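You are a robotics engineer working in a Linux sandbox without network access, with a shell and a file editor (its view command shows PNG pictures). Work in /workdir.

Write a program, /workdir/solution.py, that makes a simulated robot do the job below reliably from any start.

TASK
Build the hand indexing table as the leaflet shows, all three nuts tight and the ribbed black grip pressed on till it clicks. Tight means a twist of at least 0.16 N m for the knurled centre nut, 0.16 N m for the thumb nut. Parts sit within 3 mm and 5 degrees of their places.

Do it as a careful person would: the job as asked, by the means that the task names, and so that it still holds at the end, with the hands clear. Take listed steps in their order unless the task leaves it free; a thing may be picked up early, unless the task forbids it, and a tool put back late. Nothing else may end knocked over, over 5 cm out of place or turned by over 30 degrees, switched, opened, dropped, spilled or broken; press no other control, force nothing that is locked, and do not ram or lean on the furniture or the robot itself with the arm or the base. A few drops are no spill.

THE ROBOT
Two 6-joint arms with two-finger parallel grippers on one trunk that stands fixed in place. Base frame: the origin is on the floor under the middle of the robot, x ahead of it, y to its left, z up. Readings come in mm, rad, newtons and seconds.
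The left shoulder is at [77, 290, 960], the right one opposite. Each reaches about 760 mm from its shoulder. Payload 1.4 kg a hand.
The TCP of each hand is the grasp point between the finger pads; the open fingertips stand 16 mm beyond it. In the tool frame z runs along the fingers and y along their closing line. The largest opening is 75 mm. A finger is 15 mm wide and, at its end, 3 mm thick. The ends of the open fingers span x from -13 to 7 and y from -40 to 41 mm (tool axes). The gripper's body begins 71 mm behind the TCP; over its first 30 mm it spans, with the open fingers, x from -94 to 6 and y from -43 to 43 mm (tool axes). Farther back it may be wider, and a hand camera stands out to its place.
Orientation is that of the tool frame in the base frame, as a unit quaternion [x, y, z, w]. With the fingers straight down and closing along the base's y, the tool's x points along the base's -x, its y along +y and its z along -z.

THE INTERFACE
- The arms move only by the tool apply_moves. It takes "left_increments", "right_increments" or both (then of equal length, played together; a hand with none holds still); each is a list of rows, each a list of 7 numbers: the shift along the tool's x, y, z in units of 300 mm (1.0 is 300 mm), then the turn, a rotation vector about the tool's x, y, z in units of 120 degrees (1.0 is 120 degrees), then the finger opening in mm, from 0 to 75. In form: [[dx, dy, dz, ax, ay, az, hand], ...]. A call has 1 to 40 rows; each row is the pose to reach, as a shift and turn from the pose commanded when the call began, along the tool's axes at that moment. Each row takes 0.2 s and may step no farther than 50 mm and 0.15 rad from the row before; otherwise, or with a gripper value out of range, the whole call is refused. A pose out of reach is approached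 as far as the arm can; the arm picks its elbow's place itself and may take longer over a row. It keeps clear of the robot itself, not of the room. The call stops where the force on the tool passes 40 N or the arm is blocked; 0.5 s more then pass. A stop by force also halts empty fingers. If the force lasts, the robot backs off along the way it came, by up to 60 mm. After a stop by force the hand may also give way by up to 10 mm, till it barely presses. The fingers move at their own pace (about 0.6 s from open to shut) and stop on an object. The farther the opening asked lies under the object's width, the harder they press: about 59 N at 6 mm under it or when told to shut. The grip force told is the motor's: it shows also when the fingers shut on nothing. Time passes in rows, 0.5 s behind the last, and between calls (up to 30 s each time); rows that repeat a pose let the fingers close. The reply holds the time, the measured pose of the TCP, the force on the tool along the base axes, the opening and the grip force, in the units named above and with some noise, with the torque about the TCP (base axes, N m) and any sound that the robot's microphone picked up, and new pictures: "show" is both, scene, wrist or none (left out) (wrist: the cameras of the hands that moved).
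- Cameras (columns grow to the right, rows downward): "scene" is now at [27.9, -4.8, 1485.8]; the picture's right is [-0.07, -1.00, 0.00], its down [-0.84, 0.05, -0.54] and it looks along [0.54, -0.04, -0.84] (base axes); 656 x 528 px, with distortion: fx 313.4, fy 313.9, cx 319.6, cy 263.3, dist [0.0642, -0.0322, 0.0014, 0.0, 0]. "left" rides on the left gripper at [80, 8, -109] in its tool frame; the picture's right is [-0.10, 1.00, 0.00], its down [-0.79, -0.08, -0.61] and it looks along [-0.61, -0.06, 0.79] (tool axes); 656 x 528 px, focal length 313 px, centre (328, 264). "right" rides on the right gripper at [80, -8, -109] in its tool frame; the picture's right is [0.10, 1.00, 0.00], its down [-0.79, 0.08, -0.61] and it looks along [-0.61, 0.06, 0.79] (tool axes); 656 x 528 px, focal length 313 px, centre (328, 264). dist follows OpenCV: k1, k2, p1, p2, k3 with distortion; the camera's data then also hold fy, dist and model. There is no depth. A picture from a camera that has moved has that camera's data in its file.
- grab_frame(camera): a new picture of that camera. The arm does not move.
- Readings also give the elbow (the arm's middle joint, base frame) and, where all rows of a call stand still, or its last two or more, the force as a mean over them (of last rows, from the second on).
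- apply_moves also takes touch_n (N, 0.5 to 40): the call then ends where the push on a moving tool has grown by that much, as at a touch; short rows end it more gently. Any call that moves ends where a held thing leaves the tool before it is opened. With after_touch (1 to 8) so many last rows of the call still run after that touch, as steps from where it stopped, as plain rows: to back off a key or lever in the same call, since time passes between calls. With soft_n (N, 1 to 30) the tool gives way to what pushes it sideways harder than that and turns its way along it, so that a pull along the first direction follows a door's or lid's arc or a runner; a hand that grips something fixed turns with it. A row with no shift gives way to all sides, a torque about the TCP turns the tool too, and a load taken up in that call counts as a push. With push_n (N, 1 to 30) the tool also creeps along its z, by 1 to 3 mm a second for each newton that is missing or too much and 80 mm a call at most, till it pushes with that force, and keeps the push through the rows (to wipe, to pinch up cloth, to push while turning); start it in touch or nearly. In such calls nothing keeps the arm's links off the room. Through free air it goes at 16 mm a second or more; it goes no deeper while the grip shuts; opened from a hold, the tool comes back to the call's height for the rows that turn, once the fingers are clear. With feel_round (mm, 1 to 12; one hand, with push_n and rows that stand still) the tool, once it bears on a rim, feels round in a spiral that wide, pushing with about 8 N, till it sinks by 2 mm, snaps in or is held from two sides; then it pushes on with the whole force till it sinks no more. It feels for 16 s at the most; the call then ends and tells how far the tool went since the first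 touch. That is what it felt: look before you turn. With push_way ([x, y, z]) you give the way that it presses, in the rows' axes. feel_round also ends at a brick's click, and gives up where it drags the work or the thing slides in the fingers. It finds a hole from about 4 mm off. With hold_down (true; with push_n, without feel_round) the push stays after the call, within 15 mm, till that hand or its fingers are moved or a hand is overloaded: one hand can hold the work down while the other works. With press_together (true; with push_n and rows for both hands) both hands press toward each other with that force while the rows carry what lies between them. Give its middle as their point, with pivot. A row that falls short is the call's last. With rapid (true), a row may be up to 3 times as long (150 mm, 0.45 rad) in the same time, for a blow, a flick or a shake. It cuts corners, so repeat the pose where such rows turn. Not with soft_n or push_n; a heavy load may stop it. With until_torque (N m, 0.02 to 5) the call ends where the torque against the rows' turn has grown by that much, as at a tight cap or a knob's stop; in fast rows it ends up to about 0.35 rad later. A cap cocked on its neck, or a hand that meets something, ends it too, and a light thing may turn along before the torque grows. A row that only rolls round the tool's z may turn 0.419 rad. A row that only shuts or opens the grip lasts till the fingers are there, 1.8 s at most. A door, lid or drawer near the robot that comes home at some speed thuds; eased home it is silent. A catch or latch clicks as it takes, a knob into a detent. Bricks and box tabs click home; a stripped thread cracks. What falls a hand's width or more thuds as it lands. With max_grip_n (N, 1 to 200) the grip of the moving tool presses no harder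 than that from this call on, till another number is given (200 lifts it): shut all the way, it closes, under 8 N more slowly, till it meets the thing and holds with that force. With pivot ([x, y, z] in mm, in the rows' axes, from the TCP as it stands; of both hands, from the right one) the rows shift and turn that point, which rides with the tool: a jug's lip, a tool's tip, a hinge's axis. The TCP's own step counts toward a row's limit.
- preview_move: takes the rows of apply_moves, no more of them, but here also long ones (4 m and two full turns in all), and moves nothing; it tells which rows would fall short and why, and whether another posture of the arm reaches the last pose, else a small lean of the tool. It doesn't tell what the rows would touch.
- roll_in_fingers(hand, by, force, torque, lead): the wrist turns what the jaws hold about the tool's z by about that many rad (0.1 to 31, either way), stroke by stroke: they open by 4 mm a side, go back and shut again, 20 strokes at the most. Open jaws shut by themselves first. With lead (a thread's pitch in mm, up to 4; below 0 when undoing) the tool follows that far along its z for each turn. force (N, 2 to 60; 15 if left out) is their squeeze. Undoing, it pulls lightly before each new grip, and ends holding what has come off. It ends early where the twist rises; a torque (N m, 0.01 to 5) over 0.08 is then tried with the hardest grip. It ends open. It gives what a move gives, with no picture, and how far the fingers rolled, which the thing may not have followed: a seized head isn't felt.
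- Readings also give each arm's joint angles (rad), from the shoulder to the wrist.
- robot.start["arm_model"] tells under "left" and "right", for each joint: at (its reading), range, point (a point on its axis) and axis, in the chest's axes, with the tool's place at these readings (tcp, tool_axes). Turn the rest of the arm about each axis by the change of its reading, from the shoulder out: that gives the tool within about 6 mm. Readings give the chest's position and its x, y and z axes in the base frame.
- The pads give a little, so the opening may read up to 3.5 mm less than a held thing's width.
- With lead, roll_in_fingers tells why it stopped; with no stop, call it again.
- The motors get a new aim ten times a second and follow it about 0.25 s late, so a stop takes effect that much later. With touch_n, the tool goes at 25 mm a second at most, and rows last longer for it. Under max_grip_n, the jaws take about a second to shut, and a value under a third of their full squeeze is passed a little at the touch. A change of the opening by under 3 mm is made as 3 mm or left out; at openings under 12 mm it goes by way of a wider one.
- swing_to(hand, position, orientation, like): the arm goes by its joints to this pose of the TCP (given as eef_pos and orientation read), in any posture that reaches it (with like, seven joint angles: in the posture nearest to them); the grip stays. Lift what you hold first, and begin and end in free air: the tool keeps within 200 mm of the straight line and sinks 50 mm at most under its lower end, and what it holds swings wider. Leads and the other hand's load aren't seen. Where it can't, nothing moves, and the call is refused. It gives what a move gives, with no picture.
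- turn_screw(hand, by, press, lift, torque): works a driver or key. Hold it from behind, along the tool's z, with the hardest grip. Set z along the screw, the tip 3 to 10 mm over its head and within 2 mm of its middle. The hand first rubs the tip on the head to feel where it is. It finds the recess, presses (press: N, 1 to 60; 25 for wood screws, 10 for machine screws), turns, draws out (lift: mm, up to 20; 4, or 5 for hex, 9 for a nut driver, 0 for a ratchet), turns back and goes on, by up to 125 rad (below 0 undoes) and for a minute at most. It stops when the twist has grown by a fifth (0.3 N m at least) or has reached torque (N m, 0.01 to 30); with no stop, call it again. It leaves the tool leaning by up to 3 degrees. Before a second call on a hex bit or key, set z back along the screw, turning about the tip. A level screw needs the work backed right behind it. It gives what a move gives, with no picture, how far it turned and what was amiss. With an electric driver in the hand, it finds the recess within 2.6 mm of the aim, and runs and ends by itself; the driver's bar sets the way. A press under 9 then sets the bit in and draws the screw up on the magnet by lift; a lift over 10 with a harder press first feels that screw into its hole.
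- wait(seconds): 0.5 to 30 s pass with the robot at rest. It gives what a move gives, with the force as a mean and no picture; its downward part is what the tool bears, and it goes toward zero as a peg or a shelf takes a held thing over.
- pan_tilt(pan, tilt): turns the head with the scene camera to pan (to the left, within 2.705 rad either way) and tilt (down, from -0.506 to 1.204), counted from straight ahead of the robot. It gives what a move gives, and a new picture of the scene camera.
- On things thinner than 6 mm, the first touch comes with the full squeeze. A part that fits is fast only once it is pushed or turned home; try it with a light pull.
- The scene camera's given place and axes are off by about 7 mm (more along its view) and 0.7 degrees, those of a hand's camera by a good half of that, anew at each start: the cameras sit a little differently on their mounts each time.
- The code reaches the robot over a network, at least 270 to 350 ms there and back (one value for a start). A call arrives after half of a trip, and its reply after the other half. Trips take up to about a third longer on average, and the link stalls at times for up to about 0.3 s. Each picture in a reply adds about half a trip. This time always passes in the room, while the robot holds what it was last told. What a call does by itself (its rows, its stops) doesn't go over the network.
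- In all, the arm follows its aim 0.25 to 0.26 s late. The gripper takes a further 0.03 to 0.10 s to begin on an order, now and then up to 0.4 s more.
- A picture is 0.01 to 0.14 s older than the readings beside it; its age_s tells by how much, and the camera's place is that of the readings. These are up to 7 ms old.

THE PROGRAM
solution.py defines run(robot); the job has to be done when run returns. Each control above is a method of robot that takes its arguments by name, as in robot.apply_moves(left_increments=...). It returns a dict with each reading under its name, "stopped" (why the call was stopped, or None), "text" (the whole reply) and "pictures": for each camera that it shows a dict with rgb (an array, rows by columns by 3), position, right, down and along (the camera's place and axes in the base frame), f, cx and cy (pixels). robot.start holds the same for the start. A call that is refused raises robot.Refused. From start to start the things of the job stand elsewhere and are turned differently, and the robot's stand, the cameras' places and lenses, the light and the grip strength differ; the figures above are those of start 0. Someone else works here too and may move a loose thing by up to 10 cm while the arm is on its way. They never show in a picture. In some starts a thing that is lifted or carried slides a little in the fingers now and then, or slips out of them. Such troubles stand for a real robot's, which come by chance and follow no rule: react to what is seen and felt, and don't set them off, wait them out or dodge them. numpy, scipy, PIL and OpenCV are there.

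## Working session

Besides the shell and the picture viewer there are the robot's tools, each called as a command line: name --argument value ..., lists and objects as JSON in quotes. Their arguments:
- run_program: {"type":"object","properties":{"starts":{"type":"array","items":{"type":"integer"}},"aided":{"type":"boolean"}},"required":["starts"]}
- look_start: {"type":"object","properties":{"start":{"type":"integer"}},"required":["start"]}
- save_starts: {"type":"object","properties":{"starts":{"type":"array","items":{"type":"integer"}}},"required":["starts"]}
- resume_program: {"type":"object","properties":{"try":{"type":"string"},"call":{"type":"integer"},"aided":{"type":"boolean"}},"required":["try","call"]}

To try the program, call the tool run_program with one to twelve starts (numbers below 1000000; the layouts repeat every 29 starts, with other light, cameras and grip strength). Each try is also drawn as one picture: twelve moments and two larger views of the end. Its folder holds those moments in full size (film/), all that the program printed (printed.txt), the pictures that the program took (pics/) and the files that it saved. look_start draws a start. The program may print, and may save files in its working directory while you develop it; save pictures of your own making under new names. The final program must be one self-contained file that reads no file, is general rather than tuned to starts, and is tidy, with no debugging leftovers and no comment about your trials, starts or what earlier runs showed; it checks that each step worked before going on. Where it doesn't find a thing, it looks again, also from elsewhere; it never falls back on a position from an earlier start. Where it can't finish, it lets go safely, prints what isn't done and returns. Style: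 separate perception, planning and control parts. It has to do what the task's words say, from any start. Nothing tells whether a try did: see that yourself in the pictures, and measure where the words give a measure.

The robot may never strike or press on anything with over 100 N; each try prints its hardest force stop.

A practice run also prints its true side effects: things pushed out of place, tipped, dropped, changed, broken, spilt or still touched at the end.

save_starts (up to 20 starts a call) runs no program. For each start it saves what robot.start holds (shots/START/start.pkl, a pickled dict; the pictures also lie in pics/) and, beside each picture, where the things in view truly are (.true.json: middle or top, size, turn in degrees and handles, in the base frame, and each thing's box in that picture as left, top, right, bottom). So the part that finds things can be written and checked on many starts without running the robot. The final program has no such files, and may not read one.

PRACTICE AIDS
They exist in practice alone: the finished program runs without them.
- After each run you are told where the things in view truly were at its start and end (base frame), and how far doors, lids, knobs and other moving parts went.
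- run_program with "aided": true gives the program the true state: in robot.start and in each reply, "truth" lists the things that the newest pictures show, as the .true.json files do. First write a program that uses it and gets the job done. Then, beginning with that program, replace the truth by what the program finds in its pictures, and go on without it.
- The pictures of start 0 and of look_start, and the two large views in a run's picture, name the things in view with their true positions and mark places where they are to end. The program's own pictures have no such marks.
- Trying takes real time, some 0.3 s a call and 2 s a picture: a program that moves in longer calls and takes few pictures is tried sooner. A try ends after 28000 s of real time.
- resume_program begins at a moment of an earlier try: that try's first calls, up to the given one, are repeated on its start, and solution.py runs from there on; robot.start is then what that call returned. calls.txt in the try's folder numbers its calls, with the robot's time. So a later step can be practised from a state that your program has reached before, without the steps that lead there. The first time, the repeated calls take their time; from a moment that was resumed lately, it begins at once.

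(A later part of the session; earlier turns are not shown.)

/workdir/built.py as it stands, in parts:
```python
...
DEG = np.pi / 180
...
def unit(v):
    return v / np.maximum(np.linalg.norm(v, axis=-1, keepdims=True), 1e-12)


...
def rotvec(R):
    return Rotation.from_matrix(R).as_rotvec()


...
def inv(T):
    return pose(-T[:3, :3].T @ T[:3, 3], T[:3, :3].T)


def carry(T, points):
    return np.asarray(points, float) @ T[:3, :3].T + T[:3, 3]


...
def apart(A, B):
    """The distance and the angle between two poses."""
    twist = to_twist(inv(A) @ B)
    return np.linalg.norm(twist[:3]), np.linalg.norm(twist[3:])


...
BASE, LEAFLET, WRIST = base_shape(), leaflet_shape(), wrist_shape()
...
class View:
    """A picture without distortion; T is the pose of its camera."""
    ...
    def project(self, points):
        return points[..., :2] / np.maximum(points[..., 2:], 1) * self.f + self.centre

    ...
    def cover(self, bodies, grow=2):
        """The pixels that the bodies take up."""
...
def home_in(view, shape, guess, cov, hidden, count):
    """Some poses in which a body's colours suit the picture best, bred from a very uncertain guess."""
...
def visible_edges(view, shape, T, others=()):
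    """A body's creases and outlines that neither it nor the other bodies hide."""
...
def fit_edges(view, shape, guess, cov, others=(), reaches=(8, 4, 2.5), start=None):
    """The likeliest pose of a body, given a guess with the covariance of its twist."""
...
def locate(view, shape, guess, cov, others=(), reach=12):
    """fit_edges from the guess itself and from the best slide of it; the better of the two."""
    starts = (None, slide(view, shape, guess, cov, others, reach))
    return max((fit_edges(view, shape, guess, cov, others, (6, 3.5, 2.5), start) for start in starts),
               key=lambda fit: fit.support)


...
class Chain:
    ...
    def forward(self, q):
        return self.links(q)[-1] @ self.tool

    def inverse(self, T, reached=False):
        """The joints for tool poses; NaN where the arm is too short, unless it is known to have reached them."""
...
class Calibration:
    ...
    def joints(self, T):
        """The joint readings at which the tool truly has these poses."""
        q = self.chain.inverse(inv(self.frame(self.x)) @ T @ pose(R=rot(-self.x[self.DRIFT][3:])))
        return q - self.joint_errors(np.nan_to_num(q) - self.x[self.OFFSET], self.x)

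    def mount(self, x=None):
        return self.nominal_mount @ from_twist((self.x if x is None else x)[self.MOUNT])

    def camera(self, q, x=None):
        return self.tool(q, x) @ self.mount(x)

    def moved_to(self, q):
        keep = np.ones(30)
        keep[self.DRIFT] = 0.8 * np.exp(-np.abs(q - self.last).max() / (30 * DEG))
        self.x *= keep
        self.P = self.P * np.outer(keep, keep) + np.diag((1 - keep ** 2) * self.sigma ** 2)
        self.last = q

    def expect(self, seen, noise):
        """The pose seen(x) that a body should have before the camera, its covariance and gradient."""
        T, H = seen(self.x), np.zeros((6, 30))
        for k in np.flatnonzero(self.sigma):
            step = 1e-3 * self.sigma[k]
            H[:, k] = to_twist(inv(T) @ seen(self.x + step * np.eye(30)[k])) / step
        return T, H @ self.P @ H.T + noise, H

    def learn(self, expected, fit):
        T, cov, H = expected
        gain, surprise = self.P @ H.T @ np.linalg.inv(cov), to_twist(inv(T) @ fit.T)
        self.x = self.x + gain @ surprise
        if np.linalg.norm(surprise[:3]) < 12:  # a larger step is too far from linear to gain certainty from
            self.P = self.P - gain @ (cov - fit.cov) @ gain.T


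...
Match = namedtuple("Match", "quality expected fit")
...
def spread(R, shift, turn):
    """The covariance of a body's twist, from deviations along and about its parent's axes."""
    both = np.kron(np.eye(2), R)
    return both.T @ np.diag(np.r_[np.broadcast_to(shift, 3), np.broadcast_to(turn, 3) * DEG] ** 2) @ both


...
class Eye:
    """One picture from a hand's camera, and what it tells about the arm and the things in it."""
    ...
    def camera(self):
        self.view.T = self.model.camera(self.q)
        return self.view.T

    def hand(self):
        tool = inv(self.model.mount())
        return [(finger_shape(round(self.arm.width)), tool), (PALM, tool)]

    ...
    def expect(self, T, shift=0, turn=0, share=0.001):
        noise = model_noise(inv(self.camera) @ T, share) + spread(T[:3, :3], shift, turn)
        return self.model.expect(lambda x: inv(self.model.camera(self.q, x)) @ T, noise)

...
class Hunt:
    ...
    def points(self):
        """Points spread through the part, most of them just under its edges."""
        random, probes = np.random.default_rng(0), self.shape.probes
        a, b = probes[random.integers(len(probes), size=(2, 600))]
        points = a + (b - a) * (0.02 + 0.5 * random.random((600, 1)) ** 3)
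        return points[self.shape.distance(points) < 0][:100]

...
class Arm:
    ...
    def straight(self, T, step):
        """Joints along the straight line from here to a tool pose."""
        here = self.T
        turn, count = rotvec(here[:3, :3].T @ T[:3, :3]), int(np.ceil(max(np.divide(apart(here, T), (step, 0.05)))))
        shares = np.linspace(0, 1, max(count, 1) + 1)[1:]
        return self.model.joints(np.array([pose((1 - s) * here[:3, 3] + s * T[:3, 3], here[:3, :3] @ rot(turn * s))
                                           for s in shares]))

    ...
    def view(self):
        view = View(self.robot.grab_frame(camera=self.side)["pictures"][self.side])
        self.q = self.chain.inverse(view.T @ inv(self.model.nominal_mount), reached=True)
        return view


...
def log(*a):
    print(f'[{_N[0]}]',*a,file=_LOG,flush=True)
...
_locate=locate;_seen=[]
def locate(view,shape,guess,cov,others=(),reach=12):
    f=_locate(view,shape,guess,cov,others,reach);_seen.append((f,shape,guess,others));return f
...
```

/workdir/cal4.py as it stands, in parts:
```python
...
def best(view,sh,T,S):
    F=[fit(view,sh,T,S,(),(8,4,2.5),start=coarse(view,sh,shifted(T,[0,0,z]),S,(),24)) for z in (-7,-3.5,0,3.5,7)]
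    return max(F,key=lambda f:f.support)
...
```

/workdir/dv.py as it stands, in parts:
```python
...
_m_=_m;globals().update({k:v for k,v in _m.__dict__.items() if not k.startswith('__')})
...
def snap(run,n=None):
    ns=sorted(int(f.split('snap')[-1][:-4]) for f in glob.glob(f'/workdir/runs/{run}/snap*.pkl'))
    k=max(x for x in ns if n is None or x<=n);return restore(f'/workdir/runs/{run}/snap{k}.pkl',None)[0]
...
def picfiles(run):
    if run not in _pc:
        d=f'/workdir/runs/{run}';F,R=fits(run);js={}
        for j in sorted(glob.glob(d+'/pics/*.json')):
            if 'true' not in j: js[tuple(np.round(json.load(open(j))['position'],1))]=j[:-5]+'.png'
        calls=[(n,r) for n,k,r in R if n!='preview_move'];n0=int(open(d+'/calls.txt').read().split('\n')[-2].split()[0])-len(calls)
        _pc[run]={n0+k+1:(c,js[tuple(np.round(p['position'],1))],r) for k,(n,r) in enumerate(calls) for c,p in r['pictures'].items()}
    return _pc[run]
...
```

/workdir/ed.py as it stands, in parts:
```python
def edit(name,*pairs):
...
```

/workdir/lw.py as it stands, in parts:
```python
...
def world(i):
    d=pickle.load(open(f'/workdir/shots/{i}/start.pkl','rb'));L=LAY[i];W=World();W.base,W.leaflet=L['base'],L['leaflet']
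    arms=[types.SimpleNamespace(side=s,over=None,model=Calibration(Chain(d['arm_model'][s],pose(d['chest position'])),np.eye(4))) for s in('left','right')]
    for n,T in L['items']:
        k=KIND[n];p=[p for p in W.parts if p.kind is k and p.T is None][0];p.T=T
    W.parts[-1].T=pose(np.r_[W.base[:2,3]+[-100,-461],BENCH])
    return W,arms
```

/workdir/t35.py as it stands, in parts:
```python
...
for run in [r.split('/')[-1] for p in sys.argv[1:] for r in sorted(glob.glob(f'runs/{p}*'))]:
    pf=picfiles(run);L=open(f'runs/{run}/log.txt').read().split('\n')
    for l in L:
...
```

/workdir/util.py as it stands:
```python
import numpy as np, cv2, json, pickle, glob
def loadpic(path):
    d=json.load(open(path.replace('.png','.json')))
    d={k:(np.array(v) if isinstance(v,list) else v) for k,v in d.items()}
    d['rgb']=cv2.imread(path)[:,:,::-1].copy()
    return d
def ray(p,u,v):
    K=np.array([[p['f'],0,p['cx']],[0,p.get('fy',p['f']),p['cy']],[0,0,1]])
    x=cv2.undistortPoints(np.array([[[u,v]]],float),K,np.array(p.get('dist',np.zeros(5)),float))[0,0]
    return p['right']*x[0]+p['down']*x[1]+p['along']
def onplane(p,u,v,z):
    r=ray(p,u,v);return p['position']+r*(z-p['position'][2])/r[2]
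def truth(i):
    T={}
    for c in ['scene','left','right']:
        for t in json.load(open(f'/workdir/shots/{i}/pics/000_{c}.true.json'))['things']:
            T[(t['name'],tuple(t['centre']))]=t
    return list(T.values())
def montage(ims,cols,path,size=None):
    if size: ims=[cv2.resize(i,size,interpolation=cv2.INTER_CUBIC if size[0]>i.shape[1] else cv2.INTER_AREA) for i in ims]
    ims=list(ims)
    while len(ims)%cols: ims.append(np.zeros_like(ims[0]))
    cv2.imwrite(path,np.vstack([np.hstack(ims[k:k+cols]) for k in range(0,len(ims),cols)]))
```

```bash
cd /workdir && export OMP_NUM_THREADS=1 OPENBLAS_NUM_THREADS=1 && cat ed.py && python3 - <<'E'
from ed import edit
edit('e','''    def moved_to(self, q):
        keep = np.ones(30)
        keep[self.DRIFT] = 0.8 * np.exp(-np.abs(q - self.last).max() / (30 * DEG))
        self.x *= keep
        self.P = self.P * np.outer(keep, keep) + np.diag((1 - keep ** 2) * self.sigma ** 2)
        self.last = q
''','''    def moved_to(self, q):
        """Lets the drift fade; a nearly straight arm has more of it along its length."""
        keep, along = np.ones(30), np.zeros(30)
        keep[self.DRIFT] = 0.8 * np.exp(-np.abs(q - self.last).max() / (30 * DEG))
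        along[self.DRIFT][:3] = unit(self.chain.forward(q)[:3, 3] - self.chain.points[0])
        along *= np.sqrt(1 - keep ** 2) * np.clip(0.15 / np.sin(self.chain.bend(q) / 2) ** 2 - 1.8, 0, 6)
        self.x *= keep
        self.P = self.P * np.outer(keep, keep) + np.diag((1 - keep ** 2) * self.sigma ** 2) + np.outer(along, along)
        self.last = q

    def doubted(self, times):
        """The covariance of the errors if the drift may be so many times as large as usual."""
        more = np.zeros(30)
        more[self.DRIFT] = times * self.sigma[self.DRIFT]
        return self.P + np.diag(more ** 2)
''',
'''    def slack(self, q):
        """How far the tightest joint is from its limit, or the elbow from straight; negative out of reach."""
        limit = np.minimum(q - self.limits[:, 0], self.limits[:, 1] - q).min(-1)
        stretch = 3.4 * (1 - np.cos((q[..., 2] - self.at[2] + self.crook) / 2))
        return np.nan_to_num(np.minimum(limit, stretch), nan=-1)
''','''    def bend(self, q):
        """The angle by which the elbow is off straight."""
        return q[..., 2] - self.at[2] + self.crook

    def slack(self, q):
        """How far the tightest joint is from its limit, or the elbow from straight; negative out of reach."""
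        limit = np.minimum(q - self.limits[:, 0], self.limits[:, 1] - q).min(-1)
        return np.nan_to_num(np.minimum(limit, 3.4 * (1 - np.cos(self.bend(q) / 2))), nan=-1)
''')
edit('f','''    def see_base(self):
        """Corrects the arm's model by the base; tells whether it was seen well."""
        base, others = self.world.base, self.others()
        expected = self.expect(base)
        T, cov, _ = expected
        fits = [locate(self.view, BASE, T, cov, others)]
        if np.trace(cov[:3, :3]) > 4 ** 2:
            fits += [fit_edges(self.view, BASE, T, cov, self.hand(), (20, 12, 6, 3.5, 2.5), rough)
                     for rough in home_in(self.view, BASE, T, cov, self.view.cover(self.hand()), 3)]
        fit = max(fits, key=lambda fit: fit.support)
        if fit.support > 0.35 and fit.count > 120:
            self.model.learn(expected, fit)
            return True
        return False
''','''    def match_base(self):
        expected, others = self.expect(self.world.base), self.others()
        T, cov, _ = expected
        fits = [locate(self.view, BASE, T, cov, others)]
        if np.trace(cov[:3, :3]) > 4 ** 2:
            fits.append(locate(self.view, BASE, T, cov, others, 30))
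            fits += [fit_edges(self.view, BASE, T, cov, others, (20, 12, 6, 3.5, 2.5), rough)
                     for rough in home_in(self.view, BASE, T, cov, self.view.cover(others), 3)]
        fit = max(fits, key=lambda fit: fit.support)
        return Match(fit.support, expected, fit)

    def see_base(self):
        """Corrects the arm's model by the base; tells whether it was seen well. Where the base is in view but not
        where it is expected, it is sought more widely."""
        match, usual = self.match_base(), self.model.P
        if match.quality <= 0.35 and match.fit.count > 250:
            self.model.P = self.model.doubted(7)
            match = self.match_base()
        if match.quality > 0.35 and match.fit.count > 120:
            self.model.learn(match.expected, match.fit)
            return True
        self.model.P, self.astray = usual, match.fit.count > 250
        return False
''',
'''        self.model.moved_to(self.q)

''','''        self.astray = False  # whether the base should show in the picture and doesn't
        self.model.moved_to(self.q)

''',
'''        if best.count <= 30 or best.support < max(0.22, askew.support - 0.16):
''','''        if self.astray or best.count <= 30 or best.support < max(0.22, askew.support - 0.16):
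''')
E
cat > t50.py <<'E'
from dv import *
for run,n in (('041_start149',424),('041_start149',33),('041_start140',33)):
    J=snap(run,n-1);t=time.time()
    side,f,_=picfiles(run)[n];arm=J.hands.arms[side=='right']
    F,R=fits(run);arm.width=[x for x in F if x['n']==n][0]['width']
    v=View(util.loadpic(f));arm.q=arm.chain.inverse(v.T@inv(arm.model.nominal_mount));e=Eye(arm,v,J.world);c=e.camera.copy()
    m=e.match_base();ok=e.see_base();m2=e.match_base()
    print(run,n,side,(arm.q/DEG).round(0),'first %.2f'%m.quality,m.fit.count,ok,'after %.2f'%m2.quality,(e.camera-c)[:3,3].round(1),apart(e.camera,c)[1]/DEG,'%.1fs'%(time.time()-t))
E
python3 t50.py
```

```text
def edit(name,*pairs):
    import glob
    p=sorted(glob.glob(f"/workdir/src/{name}_*.py"))[0];s=open(p).read()
    for a,b in zip(pairs[::2],pairs[1::2]):
        if isinstance(a,tuple):
            i=s.index(a[0]);j=s.index(a[1],i) if a[1] else len(s);s=s[:i]+b+s[j:]
        else:
            assert s.count(a)==1,(s.count(a),a);s=s.replace(a,b)
    open(p,'w').write(s)
041_start149 424 right [ 46.  74.  20.  69. 121.  51.] first 0.12 830 False after 0.12 [0. 0. 0.] 3.584544860345548e-14 5.9s
041_start149 33 right [19. 70. 32. 57. 89.  2.] first 0.08 548 False after 0.08 [0. 0. 0.] 2.8382272781449847e-14 3.2s
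041_start140 33 right [30. 66. 36. 41. 90.  5.] first 0.01 508 False after 0.01 [0. 0. 0.] 0.0 1.6s
```

```bash
cd /workdir && export OMP_NUM_THREADS=1 OPENBLAS_NUM_THREADS=1 && cat > t51.py <<'E'
from dv import *
ims=[]
for run,n in (('041_start149',424),('041_start149',33),('041_start140',33)):
    J=snap(run,n-1)
    side,f,_=picfiles(run)[n];arm=J.hands.arms[side=='right']
    F,R=fits(run);arm.width=[x for x in F if x['n']==n][0]['width']
    v=View(util.loadpic(f));arm.q=arm.chain.inverse(v.T@inv(arm.model.nominal_mount),reached=True);e=Eye(arm,v,J.world)
    T=inv(e.camera)@J.world.base;im=v.rgb[:,:,::-1].copy()
    for p in v.project(carry(T,visible_edges(v,BASE,T,e.others())[:,:3])): cv2.circle(im,tuple(p.round().astype(int).tolist()),1,(255,0,255),-1)
    ims.append(im);print(R[0][0],[np.round(np.array(r[side+'_joint angles'])/DEG) for nn,k,r in R if nn!='preview_move'][n-1],(arm.q/DEG).round())
montage(ims,2,'m.png',(656,528))
E
python3 t51.py
```

```text
Traceback (most recent call last):
  File "/workdir/t51.py", line 10, in <module>
    ims.append(im);print(R[0][0],[np.round(np.array(r[side+'_joint angles'])/DEG) for nn,k,r in R if nn!='preview_move'][n-1],(arm.q/DEG).round())
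                                                    ~^^^^^^^^^^^^^^^^^^^^^^
KeyError: 'right_joint angles'
```

View /workdir/m.png

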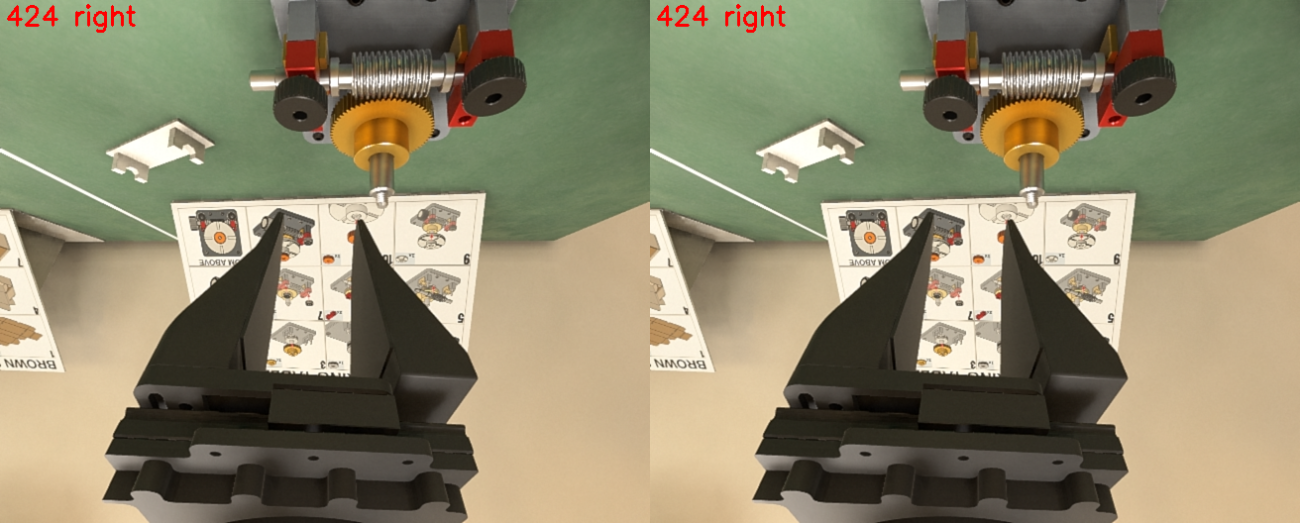

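```bash
cd /workdir && export OMP_NUM_THREADS=1 OPENBLAS_NUM_THREADS=1 && sed -i "s|ims.append(im);print(.*|ims.append(im);r=[r for nn,k,r in R if nn!='preview_move'][n-2];print([(k,np.round(np.array(v)/DEG)) for k,v in r.items() if 'joint' in k and side in k],(arm.q/DEG).round())|" t51.py && python3 t51.py
```

```text
[('right_joint angles', array([ 46.,  73.,   0.,  21.,  68., 121.,  51.])), ("right joints allow a turn about the tool's z of", array([60.,  0.]))] [ 46.  74.  20.  69. 121.  51.]
[('right_joint angles', array([19., 68.,  0., 33., 57., 89.,  2.])), ("right joints allow a turn about the tool's z of", array([ 120., -120.]))] [19. 70. 32. 57. 89.  2.]
[('right_joint angles', array([30., 65.,  0., 35., 41., 90.,  5.])), ("right joints allow a turn about the tool's z of", array([ 110., -120.]))] [30. 66. 36. 41. 90.  5.]
```

View /workdir/m.png

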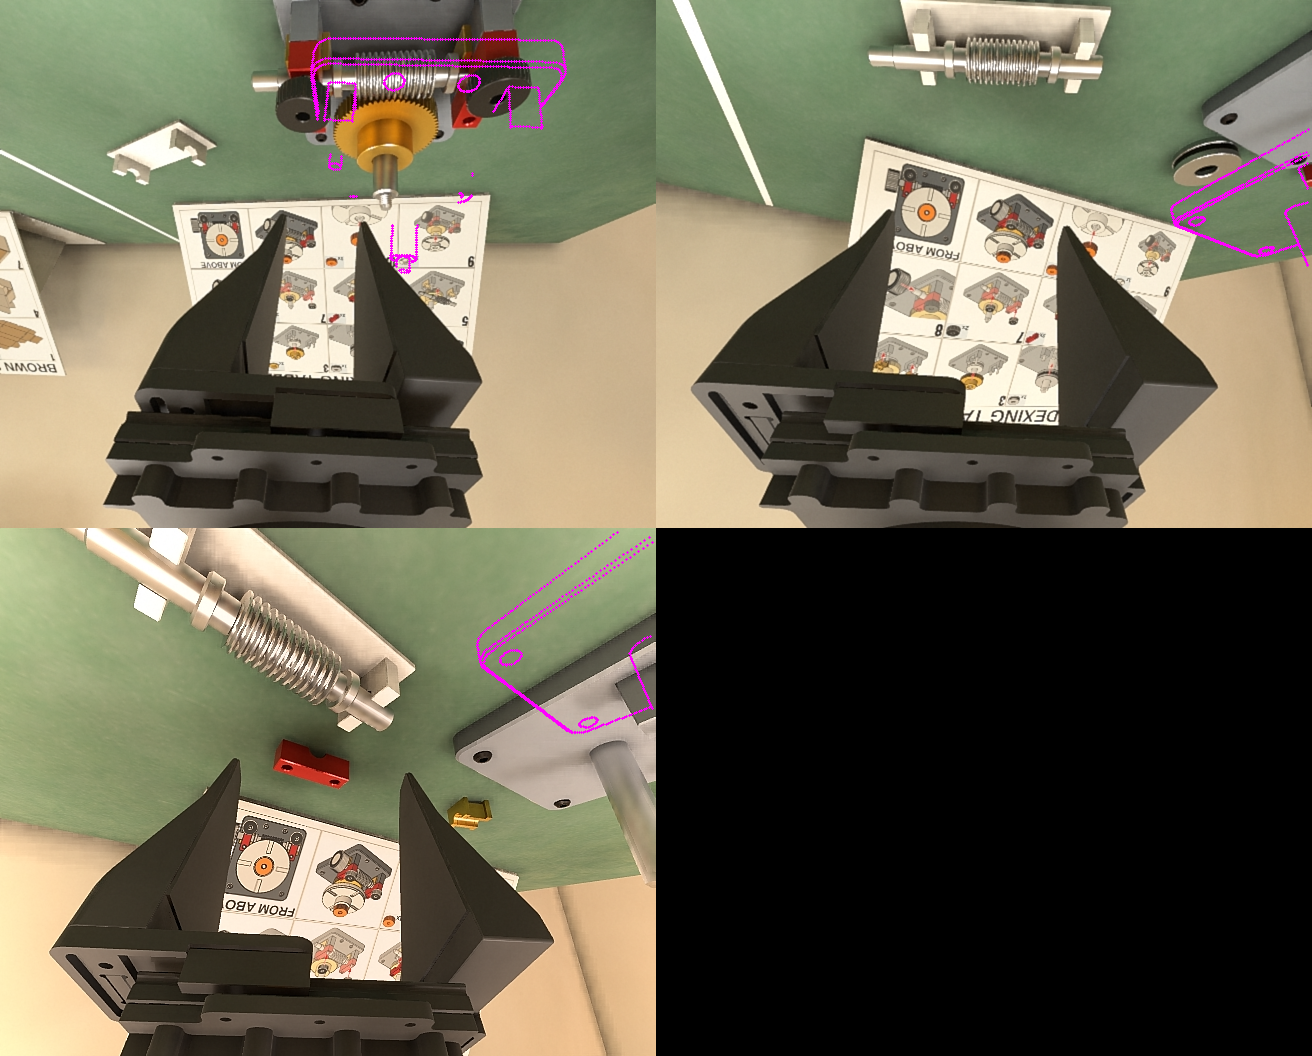

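```bash
cd /workdir && export OMP_NUM_THREADS=1 OPENBLAS_NUM_THREADS=1 && cat > t52.py <<'E'
from dv import *
for run,n in (('041_start140',33),('041_start149',33),('041_start149',424)):
    F,R=fits(run);C=[(nn,k,r) for nn,k,r in R if nn!='preview_move'];print(run,picfiles(run)[n][1])
    for m in range(n-3,n+2):
        nn,k,r=C[m-1];print(m,nn,r['time'],r['right_eef_pos'],(np.array(r['right_joint angles'])/DEG).round(1),r['right_wrist_force'],r['stopped'],{c:(p.get('age_s'),np.round(p['position'],1)) for c,p in r['pictures'].items()},[kk for kk in k if 'incr' in kk])
E
python3 t52.py; grep "^\[\(2[0-9]\|3[0-9]\)\]" runs/041_start140/log.txt | cut -c1-220
```

```text
041_start140 /workdir/runs/041_start140/pics/044_right.png
30 apply_moves 99.7 [314.6, -112.4, 848.5] [ 34.2  19.2   0.  112.3  41.6  87.7   7. ] [0.9, 0.2, 0.6] None {} ['right_increments']
[20] see_base right base ok sup [0.64] n 1869 d [ 0.51  1.32  0.7   0.2  -0.07  0.01] cam moved [-0.32 -0.65 -0.27] 0.4s
[21]   travel right 1 off 2.5
[22] see_base right base ok sup [0.62] n 1826 d [ 2.33 -2.34 -0.22 -0.01  0.01 -0.3 ] cam moved [-1.86  1.78  0.15] 0.4s
[23]   travel right 1 off 3.7
[24] see_base right base ok sup [0.64] n 1886 d [ 3.86  0.1   0.89 -0.05 -0.06 -0.11] cam moved [-3.52 -0.63 -0.79] 0.4s
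[25]   travel right 1 off 0.9
[25] snapshot ready
[26]   travel right 1 off 2.8
[27] see_part right sample gear ok sup [0.4 0.4] n 227 d [-6.29 -1.01  4.6  -0.47 -0.41  2.32] cam moved [ 3.05  0.5  -3.28] 0.2s
[27] snapshot making ready
[28]   travel right 1 off 3.3
[29] see_base right base ok sup [0.81] n 389 d [-8.69 -3.74 -6.33 -0.45  0.38  0.23] cam moved [5.86 2.51 2.76] 0.2s
[29] see_part right worm shaft+ ok sup [0.62 0.62] n 831 d [ 0.01 -1.05 -2.11  0.2   0.07 -0.58] cam moved [-0.49 -0.3   0.63] 0.6s
[29] see_part right saddle clamp ok sup [0.8 0.8] n 235 d [ 1.15 -0.93 -1.38 -0.36 -0.25  2.99] cam moved [-0.09 -0.05  0.45] 0.2s
[29] see_part right half shell ok sup [0.63 0.27 0.63 0.28] n 285 d [ 0.32 -1.05 -2.56 -0.25  0.16  4.84] cam moved [-0.12 -0.25  0.53] 0.3s
[29] snapshot making ready
[30]   travel right 1 off 2.0
[31] see_base right base ok sup [0.77] n 181 d [-1.56 -2.04 -3.17 -0.15  0.09 -0.02] cam moved [1.29 1.34 1.81] 0.3s
[31] see_part right thumb nut ok sup [0.81 0.82] n 140 d [  1.11  -0.25   1.08  -0.04   0.05 -10.42] cam moved [ 0.05  0.21 -0.41] 0.3s
[31] see_part right hand grip+ ok sup [0.68 0.67] n 657 d [ 4.28  5.62  0.34 -0.47 -0.   -5.04] cam moved [-0.41 -0.31 -0.46] 0.3s
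[31] see_part right thumb nut ok sup [0.76 0.76] n 138 d [ 7.05  1.33  1.06 -0.18  0.28  1.47] cam moved [-0.45 -0.15 -0.42] 0.1s
[31] snapshot making ready
[32]   travel right 1 off 8.8
[33] see_base right base NO sup [0.01] n 506 d [ 0.17  1.67  1.14  0.1   0.03 -0.01] cam moved [0. 0. 0.] 0.1s
[33] see_part right saddle clamp NO sup [0.24] n 236 d [ 0.09 13.45  0.6   0.02  0.08 -1.46] cam moved [0. 0. 0.] 0.2s
[33] see_part right saddle clamp NO sup [0.24] n 236 d [ 0.09 13.45  0.6   0.02  0.08 -1.46] cam moved [0. 0. 0.] 0.1s
[33] snapshot making ready
[34]   travel right 1 off 1.4
[35]   travel left 1 off 0.7
[36] see_base left base ok sup [0.54] n 1426 d [-0.43 -0.68 -0.24 -0.02  0.01 -0.08] cam moved [0.36 0.37 0.18] 0.4s
[36] see_part left face plate ok sup [0.53 0.53 0.53 0.55 0.63 0.63 0.55 0.54 0.53 0.53 0.52 0.52 0.55 0.55 0.63 0.55 0.55 0.53] n 703 d [-0.73  3.35 -0.78 -0.13  0.01 -0.39] cam moved [ 0.05 -0.04  0.09] 3.3s
[36] snapshot making ready
[37]   travel left 2 off 1.4
[38] see_base left base ok sup [0.7] n 469 d [ 1.26  1.64  0.95 -0.03  0.06  0.2 ] cam moved [-1.18 -1.49 -0.92] 0.1s
[38] see_part left half shell ok sup [0.59 0.14 0.59 0.19 0.14 0.18] n 272 d [ 1.87 -1.06 -1.56 -0.25 -0.16  0.85] cam moved [-0.02 -0.01  0.08] 0.6s
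[38] snapshot making ready
[39]   travel left 1 off 1.2Traceback (most recent call last):
  File "/workdir/t52.py", line 5, in <module>
    nn,k,r=C[m-1];print(m,nn,r['time'],r['right_eef_pos'],(np.array(r['right_joint angles'])/DEG).round(1),r['right_wrist_force'],r['stopped'],{c:(p.get('age_s'),np.round(p['position'],1)) for c,p in r['pictures'].items()},[kk for kk in k if 'incr' in kk])
                             ~^^^^^^^^
KeyError: 'time'
```

```bash
cd /workdir && export OMP_NUM_THREADS=1 OPENBLAS_NUM_THREADS=1 && cat > t52.py <<'E'
from dv import *
for run,n in (('041_start140',33),('041_start149',33),('041_start149',424)):
    F,R=fits(run);C=[(nn,k,r) for nn,k,r in R if nn!='preview_move'];print(run,picfiles(run)[n][1])
    for m in range(n-2,n+2):
        nn,k,r=C[m-1];print(m,nn,r.get('time'),r.get('right_eef_pos'),(np.array(r.get('right_joint angles',[0]))/DEG).round(1),r.get('right_wrist_force'),r.get('right_wrist_torque'),r.get('right_elbow'),{c:(p.get('age_s'),np.round(p['position'],1)) for c,p in r['pictures'].items()},[(kk,len(k[kk])) for kk in k if 'incr' in kk])
E
python3 t52.py; cat runs/041_start140/pics/044_right.json; cat x_sweep.py
```

```text
041_start140 /workdir/runs/041_start140/pics/044_right.png
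31 grab_frame None None [0.] None None None {'right': (0.114, array([ 239.1, -167.3,  947.9]))} []
32 apply_moves 104.9 [602.5, 14.4, 870.2] [29.7 65.3  0.  35.1 41.  89.6  4.6] [-0.4, 0.9, 0.9] [0.0, 0.01, -0.02] [286.2, -170.9, 1070.1] {} [('right_increments', 12)]
33 grab_frame None None [0.] None None None {'right': (0.107, array([486.7, -55. , 898.9]))} []
34 apply_moves 112.2 [233.6, -455.8, 1001.7] [-36.4  -6.5   0.  105.2  74.8  89.4 -33.2] [-0.6, -0.5, 0.3] [-0.03, -0.01, -0.02] [52.1, -293.9, 1222.1] {} [('right_increments', 25)]
041_start149 /workdir/runs/041_start149/pics/044_right.png
31 grab_frame None None [0.] None None None {'right': (0.09, array([ 350.2, -224.1,  961.7]))} []
32 apply_moves 101.6 [594.0, -111.0, 831.0] [19.1 68.2  0.  32.8 57.  89.3  1.9] [-1.5, -0.1, 0.6] [0.01, 0.03, 0.0] [309.9, -213.0, 1058.0] {} [('right_increments', 8)]
33 grab_frame None None [0.] None None None {'right': (0.081, array([ 487.8, -154.6,  894.5]))} []
34 apply_moves 108.8 [273.9, -423.9, 1002.1] [-25.1   9.    0.   91.3  86.   91.6 -22.3] [-0.3, -0.2, 0.7] [0.03, -0.01, -0.02] [116.0, -326.1, 1220.8] {} [('right_increments', 19)]
041_start149 /workdir/runs/041_start149/pics/473_right.png
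422 apply_moves 1182.7 [497.8, 70.8, 811.5] [ 46.   69.4   0.   36.9  54.2 121.3  50.9] [-0.3, 0.5, 0.2] [0.01, 0.02, 0.01] [246.1, -108.1, 1053.0] {} [('right_increments', 4)]
423 apply_moves 1185.1 [494.9, 66.0, 846.1] [ 45.8  73.4   0.   20.7  68.3 121.1  50.6] [-0.1, 0.3, -1.4] [-0.03, -0.05, 0.01] [250.0, -104.0, 1036.1] {} [('right_increments', 8)]
424 grab_frame None None [0.] None None None {'right': (0.081, array([366.6,  86.3, 885.4]))} []
425 apply_moves 1191.6 [270.9, -420.5, 997.4] [-25.2   8.8   0.   92.8  85.7  90.7 -23. ] [0.8, 0.5, -0.1] [-0.04, 0.01, 0.02] [115.2, -325.8, 1221.3] {} [('right_increments', 22)]
{"position": [486.7, -55.0, 898.9], "right": [-0.5086, 0.861, -0.006], "down": [0.2226, 0.1384, 0.9651], "along": [0.8317, 0.4895, -0.262], "f": 313.4, "cx": 328.0, "cy": 264.0, "age_s": 0.107}
def _build(self):
    self.stand_by();self.get_ready()
    arm=self.hands.arms[1];base=self.world.base
    R=rot(Z*45*DEG)@leaning(15)
    def at(r): 
        foot=arm.chain.points[0];d=unit((base[:3,3]-foot)*[1,1,0]);return pose([*(foot+r*d)[:2],885],R)
    rs=[r for r in np.arange(480,720,2.) if np.isfinite(arm.model.joints(at(r))).all()]
    qs=np.array([arm.model.joints(at(r)) for r in rs])
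    want=[70,55,45,40,35,30,25,20,17,20,25,30,35,40,45,55,70]
    self.hands.travel(arm,at(rs[np.abs(qs[:,2]/DEG-70).argmin()]))
    for w in want:
        q=np.array([np.interp(-w*DEG,-qs[:,2],qs[:,k]) for k in range(6)])
        try: arm.glide([q]);arm.play(np.array([q]*3))
        except Trouble as t: print(t)
        e=Eye(arm,arm.view(),self.world);T,cov,_=e.expect(base);cov=cov+spread(np.eye(3),[8,8,6],[1.5,1.5,1.5])
        f=max([_locate(e.view,BASE,T,cov,e.hand(),r) for r in (12,24)],key=lambda f:f.support)
        A=base@inv(f.T)@inv(arm.model.mount());B=arm.T;d=(A-B)[:3,3];a=arm.q[0]
        print(w,(arm.q/DEG).round(1),(np.delete(arm.reply['right_joint angles'],2)/DEG).round(1),'sup %.2f rad %.1f tan %.1f z %.1f'%(f.support,d[0]*np.cos(a)+d[1]*np.sin(a),-d[0]*np.sin(a)+d[1]*np.cos(a),d[2]),(rotvec(A[:3,:3]@B[:3,:3].T)/DEG).round(1),arm.reply['right_wrist_force'],arm.reply['chest position'],arm.reply['right_elbow'])
Job.build=_build
```

```bash
cd /workdir && export OMP_NUM_THREADS=1 OPENBLAS_NUM_THREADS=1 && cut -c1-250 runs/047_start169/printed.txt; cat > t53.py <<'E'
from dv import *
for run,n in (('041_start140',33),('041_start149',33),('041_start149',424)):
    J=snap(run,n-1)
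    side,f,_=picfiles(run)[n];arm=J.hands.arms[side=='right']
    F,R=fits(run);arm.width=[x for x in F if x['n']==n][0]['width']
    v=View(util.loadpic(f));arm.q=arm.chain.inverse(v.T@inv(arm.model.nominal_mount),reached=True);e=Eye(arm,v,J.world)
    best=None
    for dq4 in np.arange(-30,31,3)*DEG:
      for dq3 in np.arange(-12,13,4)*DEG:
        q=arm.q+[0,0,dq3,dq4-dq3,0,0];T=inv(arm.model.camera(q))@J.world.base
        ft=_m_._locate(v,BASE,T,spread(np.eye(3),8,2),e.others(),16)
        if ft.count>150 and (best is None or ft.support>best[0].support): best=(ft,dq3,dq4)
    ft=best[0];A=J.world.base@inv(ft.T)@inv(arm.model.mount());B=arm.T
    print(run,n,'sup %.2f'%ft.support,ft.count,'dpos',(A-B)[:3,3].round(1),'rot',(rotvec(A[:3,:3]@B[:3,:3].T)/DEG).round(1),'q',(arm.q/DEG).round(1),'true q',(arm.model.joints(A)/DEG).round(1),'x',arm.model.x[18:21].round(0),(arm.model.x[6:12]/DEG).round(1))
E
timeout 200 python3 t53.py
```

```text
70 [45.  41.8 65.7 50.1 88.1  2.8] [44.9 41.8 65.6 50.1 88.   2.8] sup 0.54 rad 2.4 tan -0.8 z 1.2 [-0.1 -0.1 -0.1] [-0.3, 0.0, -0.1] [0.0, 0.0, 960.0] [199.1, -160.9, 1157.0]
55 [44.8 48.7 54.3 54.9 88.   2.7] [44.8 48.7 54.4 54.9 88.   2.7] sup 0.53 rad 1.3 tan -0.1 z 0.4 [-0.1 -0.  -0. ] [-0.3, 0.5, 0.2] [0.0, 0.0, 960.0] [214.9, -146.0, 1134.0]
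45 [44.8 53.7 44.7 59.2 88.   2.8] [44.8 53.7 44.7 59.2 88.   2.8] sup 0.54 rad -0.1 tan -0.1 z 0.2 [-0.2 -0.1 -0. ] [0.8, 0.7, -0.1] [0.0, 0.0, 960.0] [224.9, -136.2, 1116.1]
40 [44.8 56.1 40.  61.4 87.9  2.7] [44.8 56.1 40.1 61.3 88.   2.8] sup 0.54 rad -1.4 tan 0.2 z -0.1 [-0.1 -0.1 -0.1] [-1.1, -0.4, -0.1] [0.0, 0.0, 960.0] [229.9, -131.9, 1107.0]
35 [44.8 58.7 35.3 63.6 88.   2.7] [44.8 58.9 34.9 63.8 88.   2.8] sup 0.54 rad -3.6 tan 0.4 z -0.8 [-0.3 -0.1 -0.1] [0.1, 0.2, 0.3] [0.0, 0.0, 960.0] [235.2, -126.9, 1096.1]
30 [44.7 61.3 30.  66.2 87.9  2.7] [44.7 61.2 30.1 66.1 87.9  2.7] sup 0.54 rad -8.4 tan 1.2 z -2.1 [-0.2 -0.1 -0. ] [-2.3, -1.3, -0.4] [0.0, 0.0, 960.0] [239.0, -123.2, 1086.9]
25 [44.8 63.6 33.  67.7 88.   2.7] [44.7 63.8 32.6 67.8 87.9  2.8] sup 0.52 rad -9.6 tan 1.2 z -3.4 [-0.1 -0.  -0. ] [-12.6, -13.1, -6.0] [0.0, 0.0, 960.0] [242.0, -119.0, 1076.9]
the right arm stopped: stopped in row 4 (right hand): the arm was blocked; the commanded pose is now the measured one
20 [44.8 68.2 32.9 67.2 87.6  2.8] [44.7 66.8 32.6 66.1 87.6  2.8] sup 0.54 rad -6.5 tan 1.1 z -1.2 [ 0.3 -0.7  0. ] [2.1, 3.2, 1.1] [0.0, 0.0, 960.0] [246.9, -115.1, 1063.8]
17 [44.6 65.  31.7 65.4 88.1  2.7] [44.6 65.1 31.1 65.5 88.1  2.7] sup 0.53 rad -7.6 tan 1.8 z -1.8 [-0.2 -0.1  0.1] [2.1, 3.0, 0.0] [0.0, 0.0, 960.0] [245.1, -118.0, 1071.0]
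20 [44.7 66.4 29.3 66.7 88.   2.9] [44.7 66.4 28.7 66.8 88.   2.9] sup 0.51 rad -10.7 tan 1.1 z -2.6 [-0.2 -0.1 -0. ] [2.1, 2.3, 0.8] [0.0, 0.0, 960.0] [246.1, -116.1, 1066.0]
25 [44.8 62.7 34.5 63.7 88.   2.7] [44.7 62.8 34.3 63.8 88.   2.7] sup 0.51 rad -5.0 tan 0.4 z -0.6 [-0.2 -0.2 -0. ] [-1.1, -1.1, -0.3] [0.0, 0.0, 960.0] [241.1, -121.2, 1080.7]
30 [44.7 61.3 37.1 62.4 87.9  2.9] [44.6 61.4 36.9 62.5 87.8  2.9] sup 0.52 rad -3.3 tan 1.2 z 0.1 [-0.2 -0.1  0.1] [-1.1, -0.4, -0.1] [0.0, 0.0, 960.0] [239.0, -123.0, 1086.0]
35 [44.6 59.2 40.9 60.7 88.   2.8] [44.6 59.3 40.7 60.8 88.   2.8] sup 0.53 rad -1.5 tan 0.8 z 0.1 [-0.2 -0.1  0. ] [0.7, -0.5, -0.5] [0.0, 0.0, 960.0] [236.0, -126.0, 1094.9]
40 [44.7 57.5 44.3 59.3 88.   2.8] [44.6 57.6 44.2 59.4 88.   2.8] sup 0.52 rad -0.5 tan 0.8 z 0.6 [-0.2 -0.2  0. ] [0.5, 0.1, -0.4] [0.0, 0.0, 960.0] [233.0, -128.9, 1101.9]
45 [44.8 54.4 49.3 57.1 88.   2.8] [44.8 54.4 49.3 57.  88.   2.9] sup 0.52 rad 0.5 tan -0.2 z 1.0 [-0.1 -0.2 -0. ] [-0.8, -1.7, -0.4] [0.0, 0.0, 960.0] [227.2, -135.1, 1114.1]
55 [45.  50.3 58.3 53.  88.1  3. ] [45.  50.3 58.2 53.  88.1  3. ] sup 0.53 rad 1.1 tan -0.8 z 0.3 [-0.2 -0.1 -0.1] [0.5, 1.4, 0.1] [0.0, 0.0, 960.0] [218.0, -142.1, 1127.8]
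70 [45.  43.8 68.5 48.7 88.   3.1] [45.  43.8 68.5 48.7 88.   3.1] sup 0.53 rad 2.0 tan -0.3 z 1.2 [-0.1 -0.2 -0. ] [-0.4, -1.5, -0.1] [0.0, 0.0, 960.0] [203.0, -157.1, 1151.2]
Not fitted: thrust bearing, worm wheel, half shell, half shell, worm shaft, saddle clamp, saddle clamp, thumb nut, thumb nut, hand grip, face plate, centre nutTraceback (most recent call last):
  File "/workdir/t53.py", line 11, in <module>
    ft=_m_._locate(v,BASE,T,spread(np.eye(3),8,2),e.others(),16)
       ^^^
NameError: name '_m_' is not defined
```

```bash
cd /workdir && export OMP_NUM_THREADS=1 OPENBLAS_NUM_THREADS=1 && sed -i "s/_m_\._locate/sys.modules['solution']._locate/" t53.py && timeout 300 python3 t53.py
```

```text
041_start140 33 sup 0.76 678 dpos [-26.4 -11.9 -37.1] rot [-3.1  5.2  0. ] q [29.6 65.7 36.1 41.2 89.7  4.6] true q [30.  64.3 45.5 39.3 89.9  4.8] x [49.  9. -6.] [ 0.4  1.7 -0.6  6.5  1.1 -2.4]
041_start149 33 sup 0.74 423 dpos [26.2  9.  51.8] rot [ 2.  -7.7 -0.4] q [19.1 69.6 32.  56.7 89.3  2. ] true q [nan nan nan nan nan nan] x [-41.   4.  -2.] [ 0.3  2.  -2.  -4.9 -0.4 -2.9]
041_start149 424 sup 0.20 1066 dpos [ 9.2  9.1 28.4] rot [ 5.3 -5.9  0.8] q [ 45.8  74.4  20.   68.7 121.1  50.6] true q [ 45.8  61.1  42.5  51.1 121.2  49.6] x [-40.   4.   5.] [ 0.3  2.1 -1.  -6.2 -0.4 -2.8]
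```

```bash
cd /workdir && export OMP_NUM_THREADS=1 OPENBLAS_NUM_THREADS=1 && ls runs/*/dbg.pkl | cut -d/ -f2 | cut -d_ -f1 | uniq -c | tr '\n' ' '; cat > t54.py <<'E'
from dv import *
rows=[]
for run in sorted(glob.glob('runs/0[34]*/dbg.pkl')):
    run=run.split('/')[1]
    if run<'033': continue
    try: F,R=fits(run)
    except Exception as e: continue
    st=int(run.split('start')[1])
    foot={}
    try:
        J=snap(run);foot={a.side:a.model.x[18:21].round(0) for a in J.hands.arms}
    except Exception as e: pass
    info={}
    for l in open(f'runs/{run}/log.txt'):
        if '] see_base' in l:
            n=int(l[1:l.index(']')]);info[n]=(int(l.split(' n ')[1].split()[0]),np.linalg.norm([float(x) for x in l.split('cam moved [')[1].split(']')[0].split()]))
    for s in('left','right'):
        D=[(f['q'][2]/DEG,f['ok'],*info[f['n']],f['n']) for f in F if f['what']=='see_base' and f['side']==s and f['n'] in info and f['n']>25]
        near=sorted(d for d in D if d[0]<43 and d[2]>250)
        bad=[d for d in D if not d[1] and d[2]>250 and d[0]>=43]
        if near or bad: print(run,st%29,s[0],foot.get(s),' '.join(f'{d[0]:.0f}:'+(f'{d[3]:.0f}' if d[1] else 'NO') for d in near[:14]),'| BAD',[(round(d[0]),d[4]) for d in bad] if bad else '')
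E
timeout 250 python3 t54.py
```

```text
      1 007       1 008       1 009       1 010       1 011       1 012       1 013       4 014       2 015       1 016       1 017       1 018       1 019       4 020       1 021       1 022       1 023       1 024       4 025       8 026       9 027       8 028       1 029       5 030       2 032       6 033       1 034      12 035      12 036      12 037       1 038       1 039      12 041       1 042       1 043       1 044       1 047 033_start29 0 l [-3. -7.  4.] 38:1 41:0 42:1 42:1 | BAD 
033_start29 0 r [-2. -9.  3.] 28:1 38:1 41:1 43:1 | BAD 
033_start31 2 l [-27.  11.   2.] 42:1 | BAD 
033_start31 2 r [-33.   6.   3.] 40:1 42:1 | BAD 
033_start33 4 l [-0. 17.  2.] 27:1 32:1 35:2 36:2 39:1 42:1 43:1 43:1 | BAD 
033_start33 4 r [-18.   4.   4.] 23:NO | BAD [(124, 160)]
033_start37 8 l [-9. 10.  0.] 35:3 38:1 39:1 40:2 | BAD 
033_start37 8 r [-18.   5.   2.] 34:1 35:1 | BAD 
033_start62 4 l [14. 16.  3.] 26:1 35:1 36:1 37:2 39:1 41:2 42:1 | BAD 
033_start62 4 r [-4.  7.  6.] 26:NO 40:2 | BAD 
034_start35 6 l [ 3. -7.  2.] 35:1 36:1 39:0 41:0 | BAD 
034_start35 6 r [ -7. -10.   4.] 24:1 | BAD 
035_start101 14 l [13.  2. -4.] 30:3 41:1 41:2 42:1 | BAD 
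035_start101 14 r [-18.   1.   2.] 26:0 41:0 43:1 | BAD 
035_start103 16 l [-0. 10.  1.] 32:1 39:1 | BAD 
035_start103 16 r [5. 7. 2.] 32:1 38:1 41:1 43:0 | BAD 
035_start104 17 l [-2. -2.  2.] 38:1 42:1 42:1 | BAD 
035_start104 17 r [16. -5.  2.] 40:1 41:0 | BAD 
035_start105 18 l [-5. -0.  4.] 29:1 31:3 32:1 40:1 40:1 | BAD 
035_start105 18 r [-16.  -4.   2.] 21:0 42:1 | BAD 
035_start106 19 l [ 4. -9.  4.] 39:2 41:0 43:NO | BAD [(72, 62), (72, 64), (74, 73)]
035_start107 20 l [-8.  7.  2.] 32:1 38:1 39:1 40:1 | BAD 
035_start107 20 r [-7.  9.  5.] 22:2 24:1 36:1 40:1 41:1 43:1 | BAD 
035_start108 21 l [-1. -6.  3.] 33:1 42:1 | BAD 
035_start108 21 r [ 7. -6.  5.] 27:1 38:1 41:2 41:1 | BAD 
035_start109 22 l [13. -6. -0.] 24:0 35:1 37:0 39:2 40:0 41:2 41:1 42:1 | BAD 
035_start109 22 r [11. -6.  2.] 26:1 42:1 42:2 | BAD 
035_start110 23 l [19. -6.  2.] 37:1 39:1 | BAD 
035_start111 24 r [17.  0. -5.] 32:3 33:1 33:0 33:2 34:0 36:1 40:1 42:3 | BAD 
036_start112 25 l [-13. -11.   4.] 23:1 36:2 39:1 41:1 42:1 | BAD 
036_start113 26 r [-6. -5.  2.] 36:1 40:1 41:1 41:2 41:1 42:1 42:1 42:0 | BAD 
036_start114 27 l [-16.  -9.  -0.] 21:4 37:1 42:1 | BAD 
036_start115 28 l [27. 10. -1.] 41:1 | BAD 
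036_start116 0 l [ -7. -12.   4.] 32:1 35:1 36:1 41:0 42:0 | BAD 
036_start116 0 r [  7. -12.   4.] 34:1 34:1 35:1 35:1 35:1 39:1 41:1 43:1 | BAD 
036_start118 2 r [-23.  -8.   5.] 41:0 | BAD 
036_start119 3 l [-21.   0.   2.]  | BAD [(83, 73)]
036_start119 3 r [-0. -4.  4.] 28:1 | BAD 
036_start120 4 l [-8.  4.  2.] 33:2 39:0 41:1 42:1 | BAD 
036_start120 4 r [-35.  -7.   5.] 23:NO | BAD 
036_start121 5 l [6. 4. 0.] 39:1 42:2 | BAD 
036_start122 6 l [ 7. 13.  1.] 36:1 37:2 37:2 37:1 39:1 39:2 39:1 40:2 42:1 42:0 42:0 | BAD 
036_start122 6 r [-7. 11.  3.] 27:1 34:1 36:1 41:0 43:1 | BAD 
036_start123 7 l [ 15. -16.  -1.] 42:1 | BAD 
036_start123 7 r [  2. -18.   2.] 35:2 35:1 40:1 43:1 | BAD 
037_start124 8 l [27.  5.  1.] 35:3 43:1 | BAD 
037_start124 8 r [20.  1.  2.] 31:1 36:1 40:1 | BAD 
037_start125 9 l [-8.  0.  0.] 33:1 35:1 36:1 37:2 41:1 41:1 42:2 42:1 43:0 | BAD 
037_start125 9 r [-16.  -7.   2.] 35:1 35:0 37:1 39:1 40:1 | BAD 
037_start126 10 l [ 0. 13. -0.] 37:1 38:1 38:2 39:1 42:1 | BAD 
037_start126 10 r [-2.  5. -1.] 27:3 30:0 31:3 34:2 35:1 36:1 36:1 36:1 37:2 37:1 38:1 38:2 39:1 39:1 | BAD 
037_start127 11 l [ -1. -11.   2.] 37:1 39:0 41:0 42:1 | BAD 
037_start127 11 r [  7. -11.   1.] 21:2 37:0 39:1 39:0 41:1 42:1 | BAD 
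037_start128 12 l [-8.  2.  0.] 34:2 39:1 41:1 41:1 42:2 42:0 43:1 | BAD 
037_start129 13 l [ -5. -11.   0.] 43:1 | BAD 
037_start130 14 l [10. 11. -2.] 23:NO 39:2 42:0 43:2 | BAD 
037_start130 14 r [-13.  10.   2.] 22:0 37:1 42:0 | BAD 
037_start132 16 l [-0. 17.  2.] 32:0 35:1 41:0 43:1 | BAD 
037_start132 16 r [16. 15.  3.] 36:2 38:1 40:1 42:1 | BAD 
037_start133 17 l [-12.   3.   1.] 33:2 40:2 | BAD 
037_start133 17 r [-4.  0.  2.] 38:1 40:1 41:0 | BAD 
037_start134 18 l [-1. 15.  5.] 39:1 40:2 40:1 41:1 42:1 42:1 42:1 42:0 42:1 42:0 42:1 43:1 43:1 43:1 | BAD 
037_start134 18 r [-8. 10.  1.] 27:1 32:1 34:0 35:0 35:0 35:0 35:0 36:0 40:1 41:1 | BAD 
037_start135 19 l [-0. -4.  3.]  | BAD [(69, 57), (100, 115)]
037_start135 19 r [16. -5. -2.] 39:3 | BAD 
038_start135 19 r [16. -5. -2.] 41:2 | BAD 
039_start135 19 l [-1. -5.  4.] 36:1 38:2 40:0 41:1 41:0 | BAD [(54, 513), (59, 515), (52, 523)]
039_start135 19 r [17. -5. -1.] 34:1 | BAD 
041_start140 24 l [27. 11.  0.] 36:1 39:0 41:0 42:0 | BAD 
041_start140 24 r [46.  8. -4.] 24:4 26:3 26:4 27:2 32:2 34:1 36:NO 40:3 41:1 41:1 42:1 | BAD 
041_start144 28 l [13. -7. -2.] 31:1 42:2 | BAD 
041_start144 28 r [  8. -11.  -1.] 36:1 38:1 | BAD 
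041_start148 3 r [-7. -3.  1.] 27:1 | BAD 
041_start149 4 l [-10.  15.   3.] 22:0 39:1 39:1 41:0 42:1 42:2 | BAD 
041_start149 4 r [-40.   5.   6.] 20:NO 32:NO | BAD 
041_start150 5 l [7. 6. 0.] 42:1 | BAD 
041_start151 6 l [13.  3.  1.] 38:1 | BAD 
041_start151 6 r [3. 0. 2.] 41:1 | BAD 
041_start152 7 r [-14.  -3.   2.] 36:2 37:1 38:2 42:1 | BAD 
041_start153 8 l [11.  8.  0.] 32:2 38:1 40:1 | BAD 
041_start153 8 r [-6.  2.  2.] 16:2 31:1 39:2 42:1 | BAD 
041_start154 9 l [ 3. 14.  0.] 29:1 32:1 36:0 41:2 | BAD 
041_start154 9 r [-11.   7.   3.] 27:1 42:1 | BAD 
041_start155 10 l [20.  1. -1.] 39:1 42:1 | BAD 
041_start155 10 r [22. -5. -0.] 27:2 32:1 32:1 33:2 33:1 34:2 34:1 35:1 35:2 37:0 38:0 38:1 39:2 40:1 | BAD 
041_start156 11 l [-2.  4.  2.] 21:1 36:1 38:0 42:0 43:1 | BAD 
041_start156 11 r [8. 5. 2.] 29:1 35:1 36:0 40:0 40:0 41:1 41:1 42:1 | BAD 
041_start157 12 l [6. 4. 0.] 25:2 38:0 41:1 41:1 | BAD 
042_start151 6 r [2. 2. 3.] 31:0 40:1 43:1 | BAD 
```

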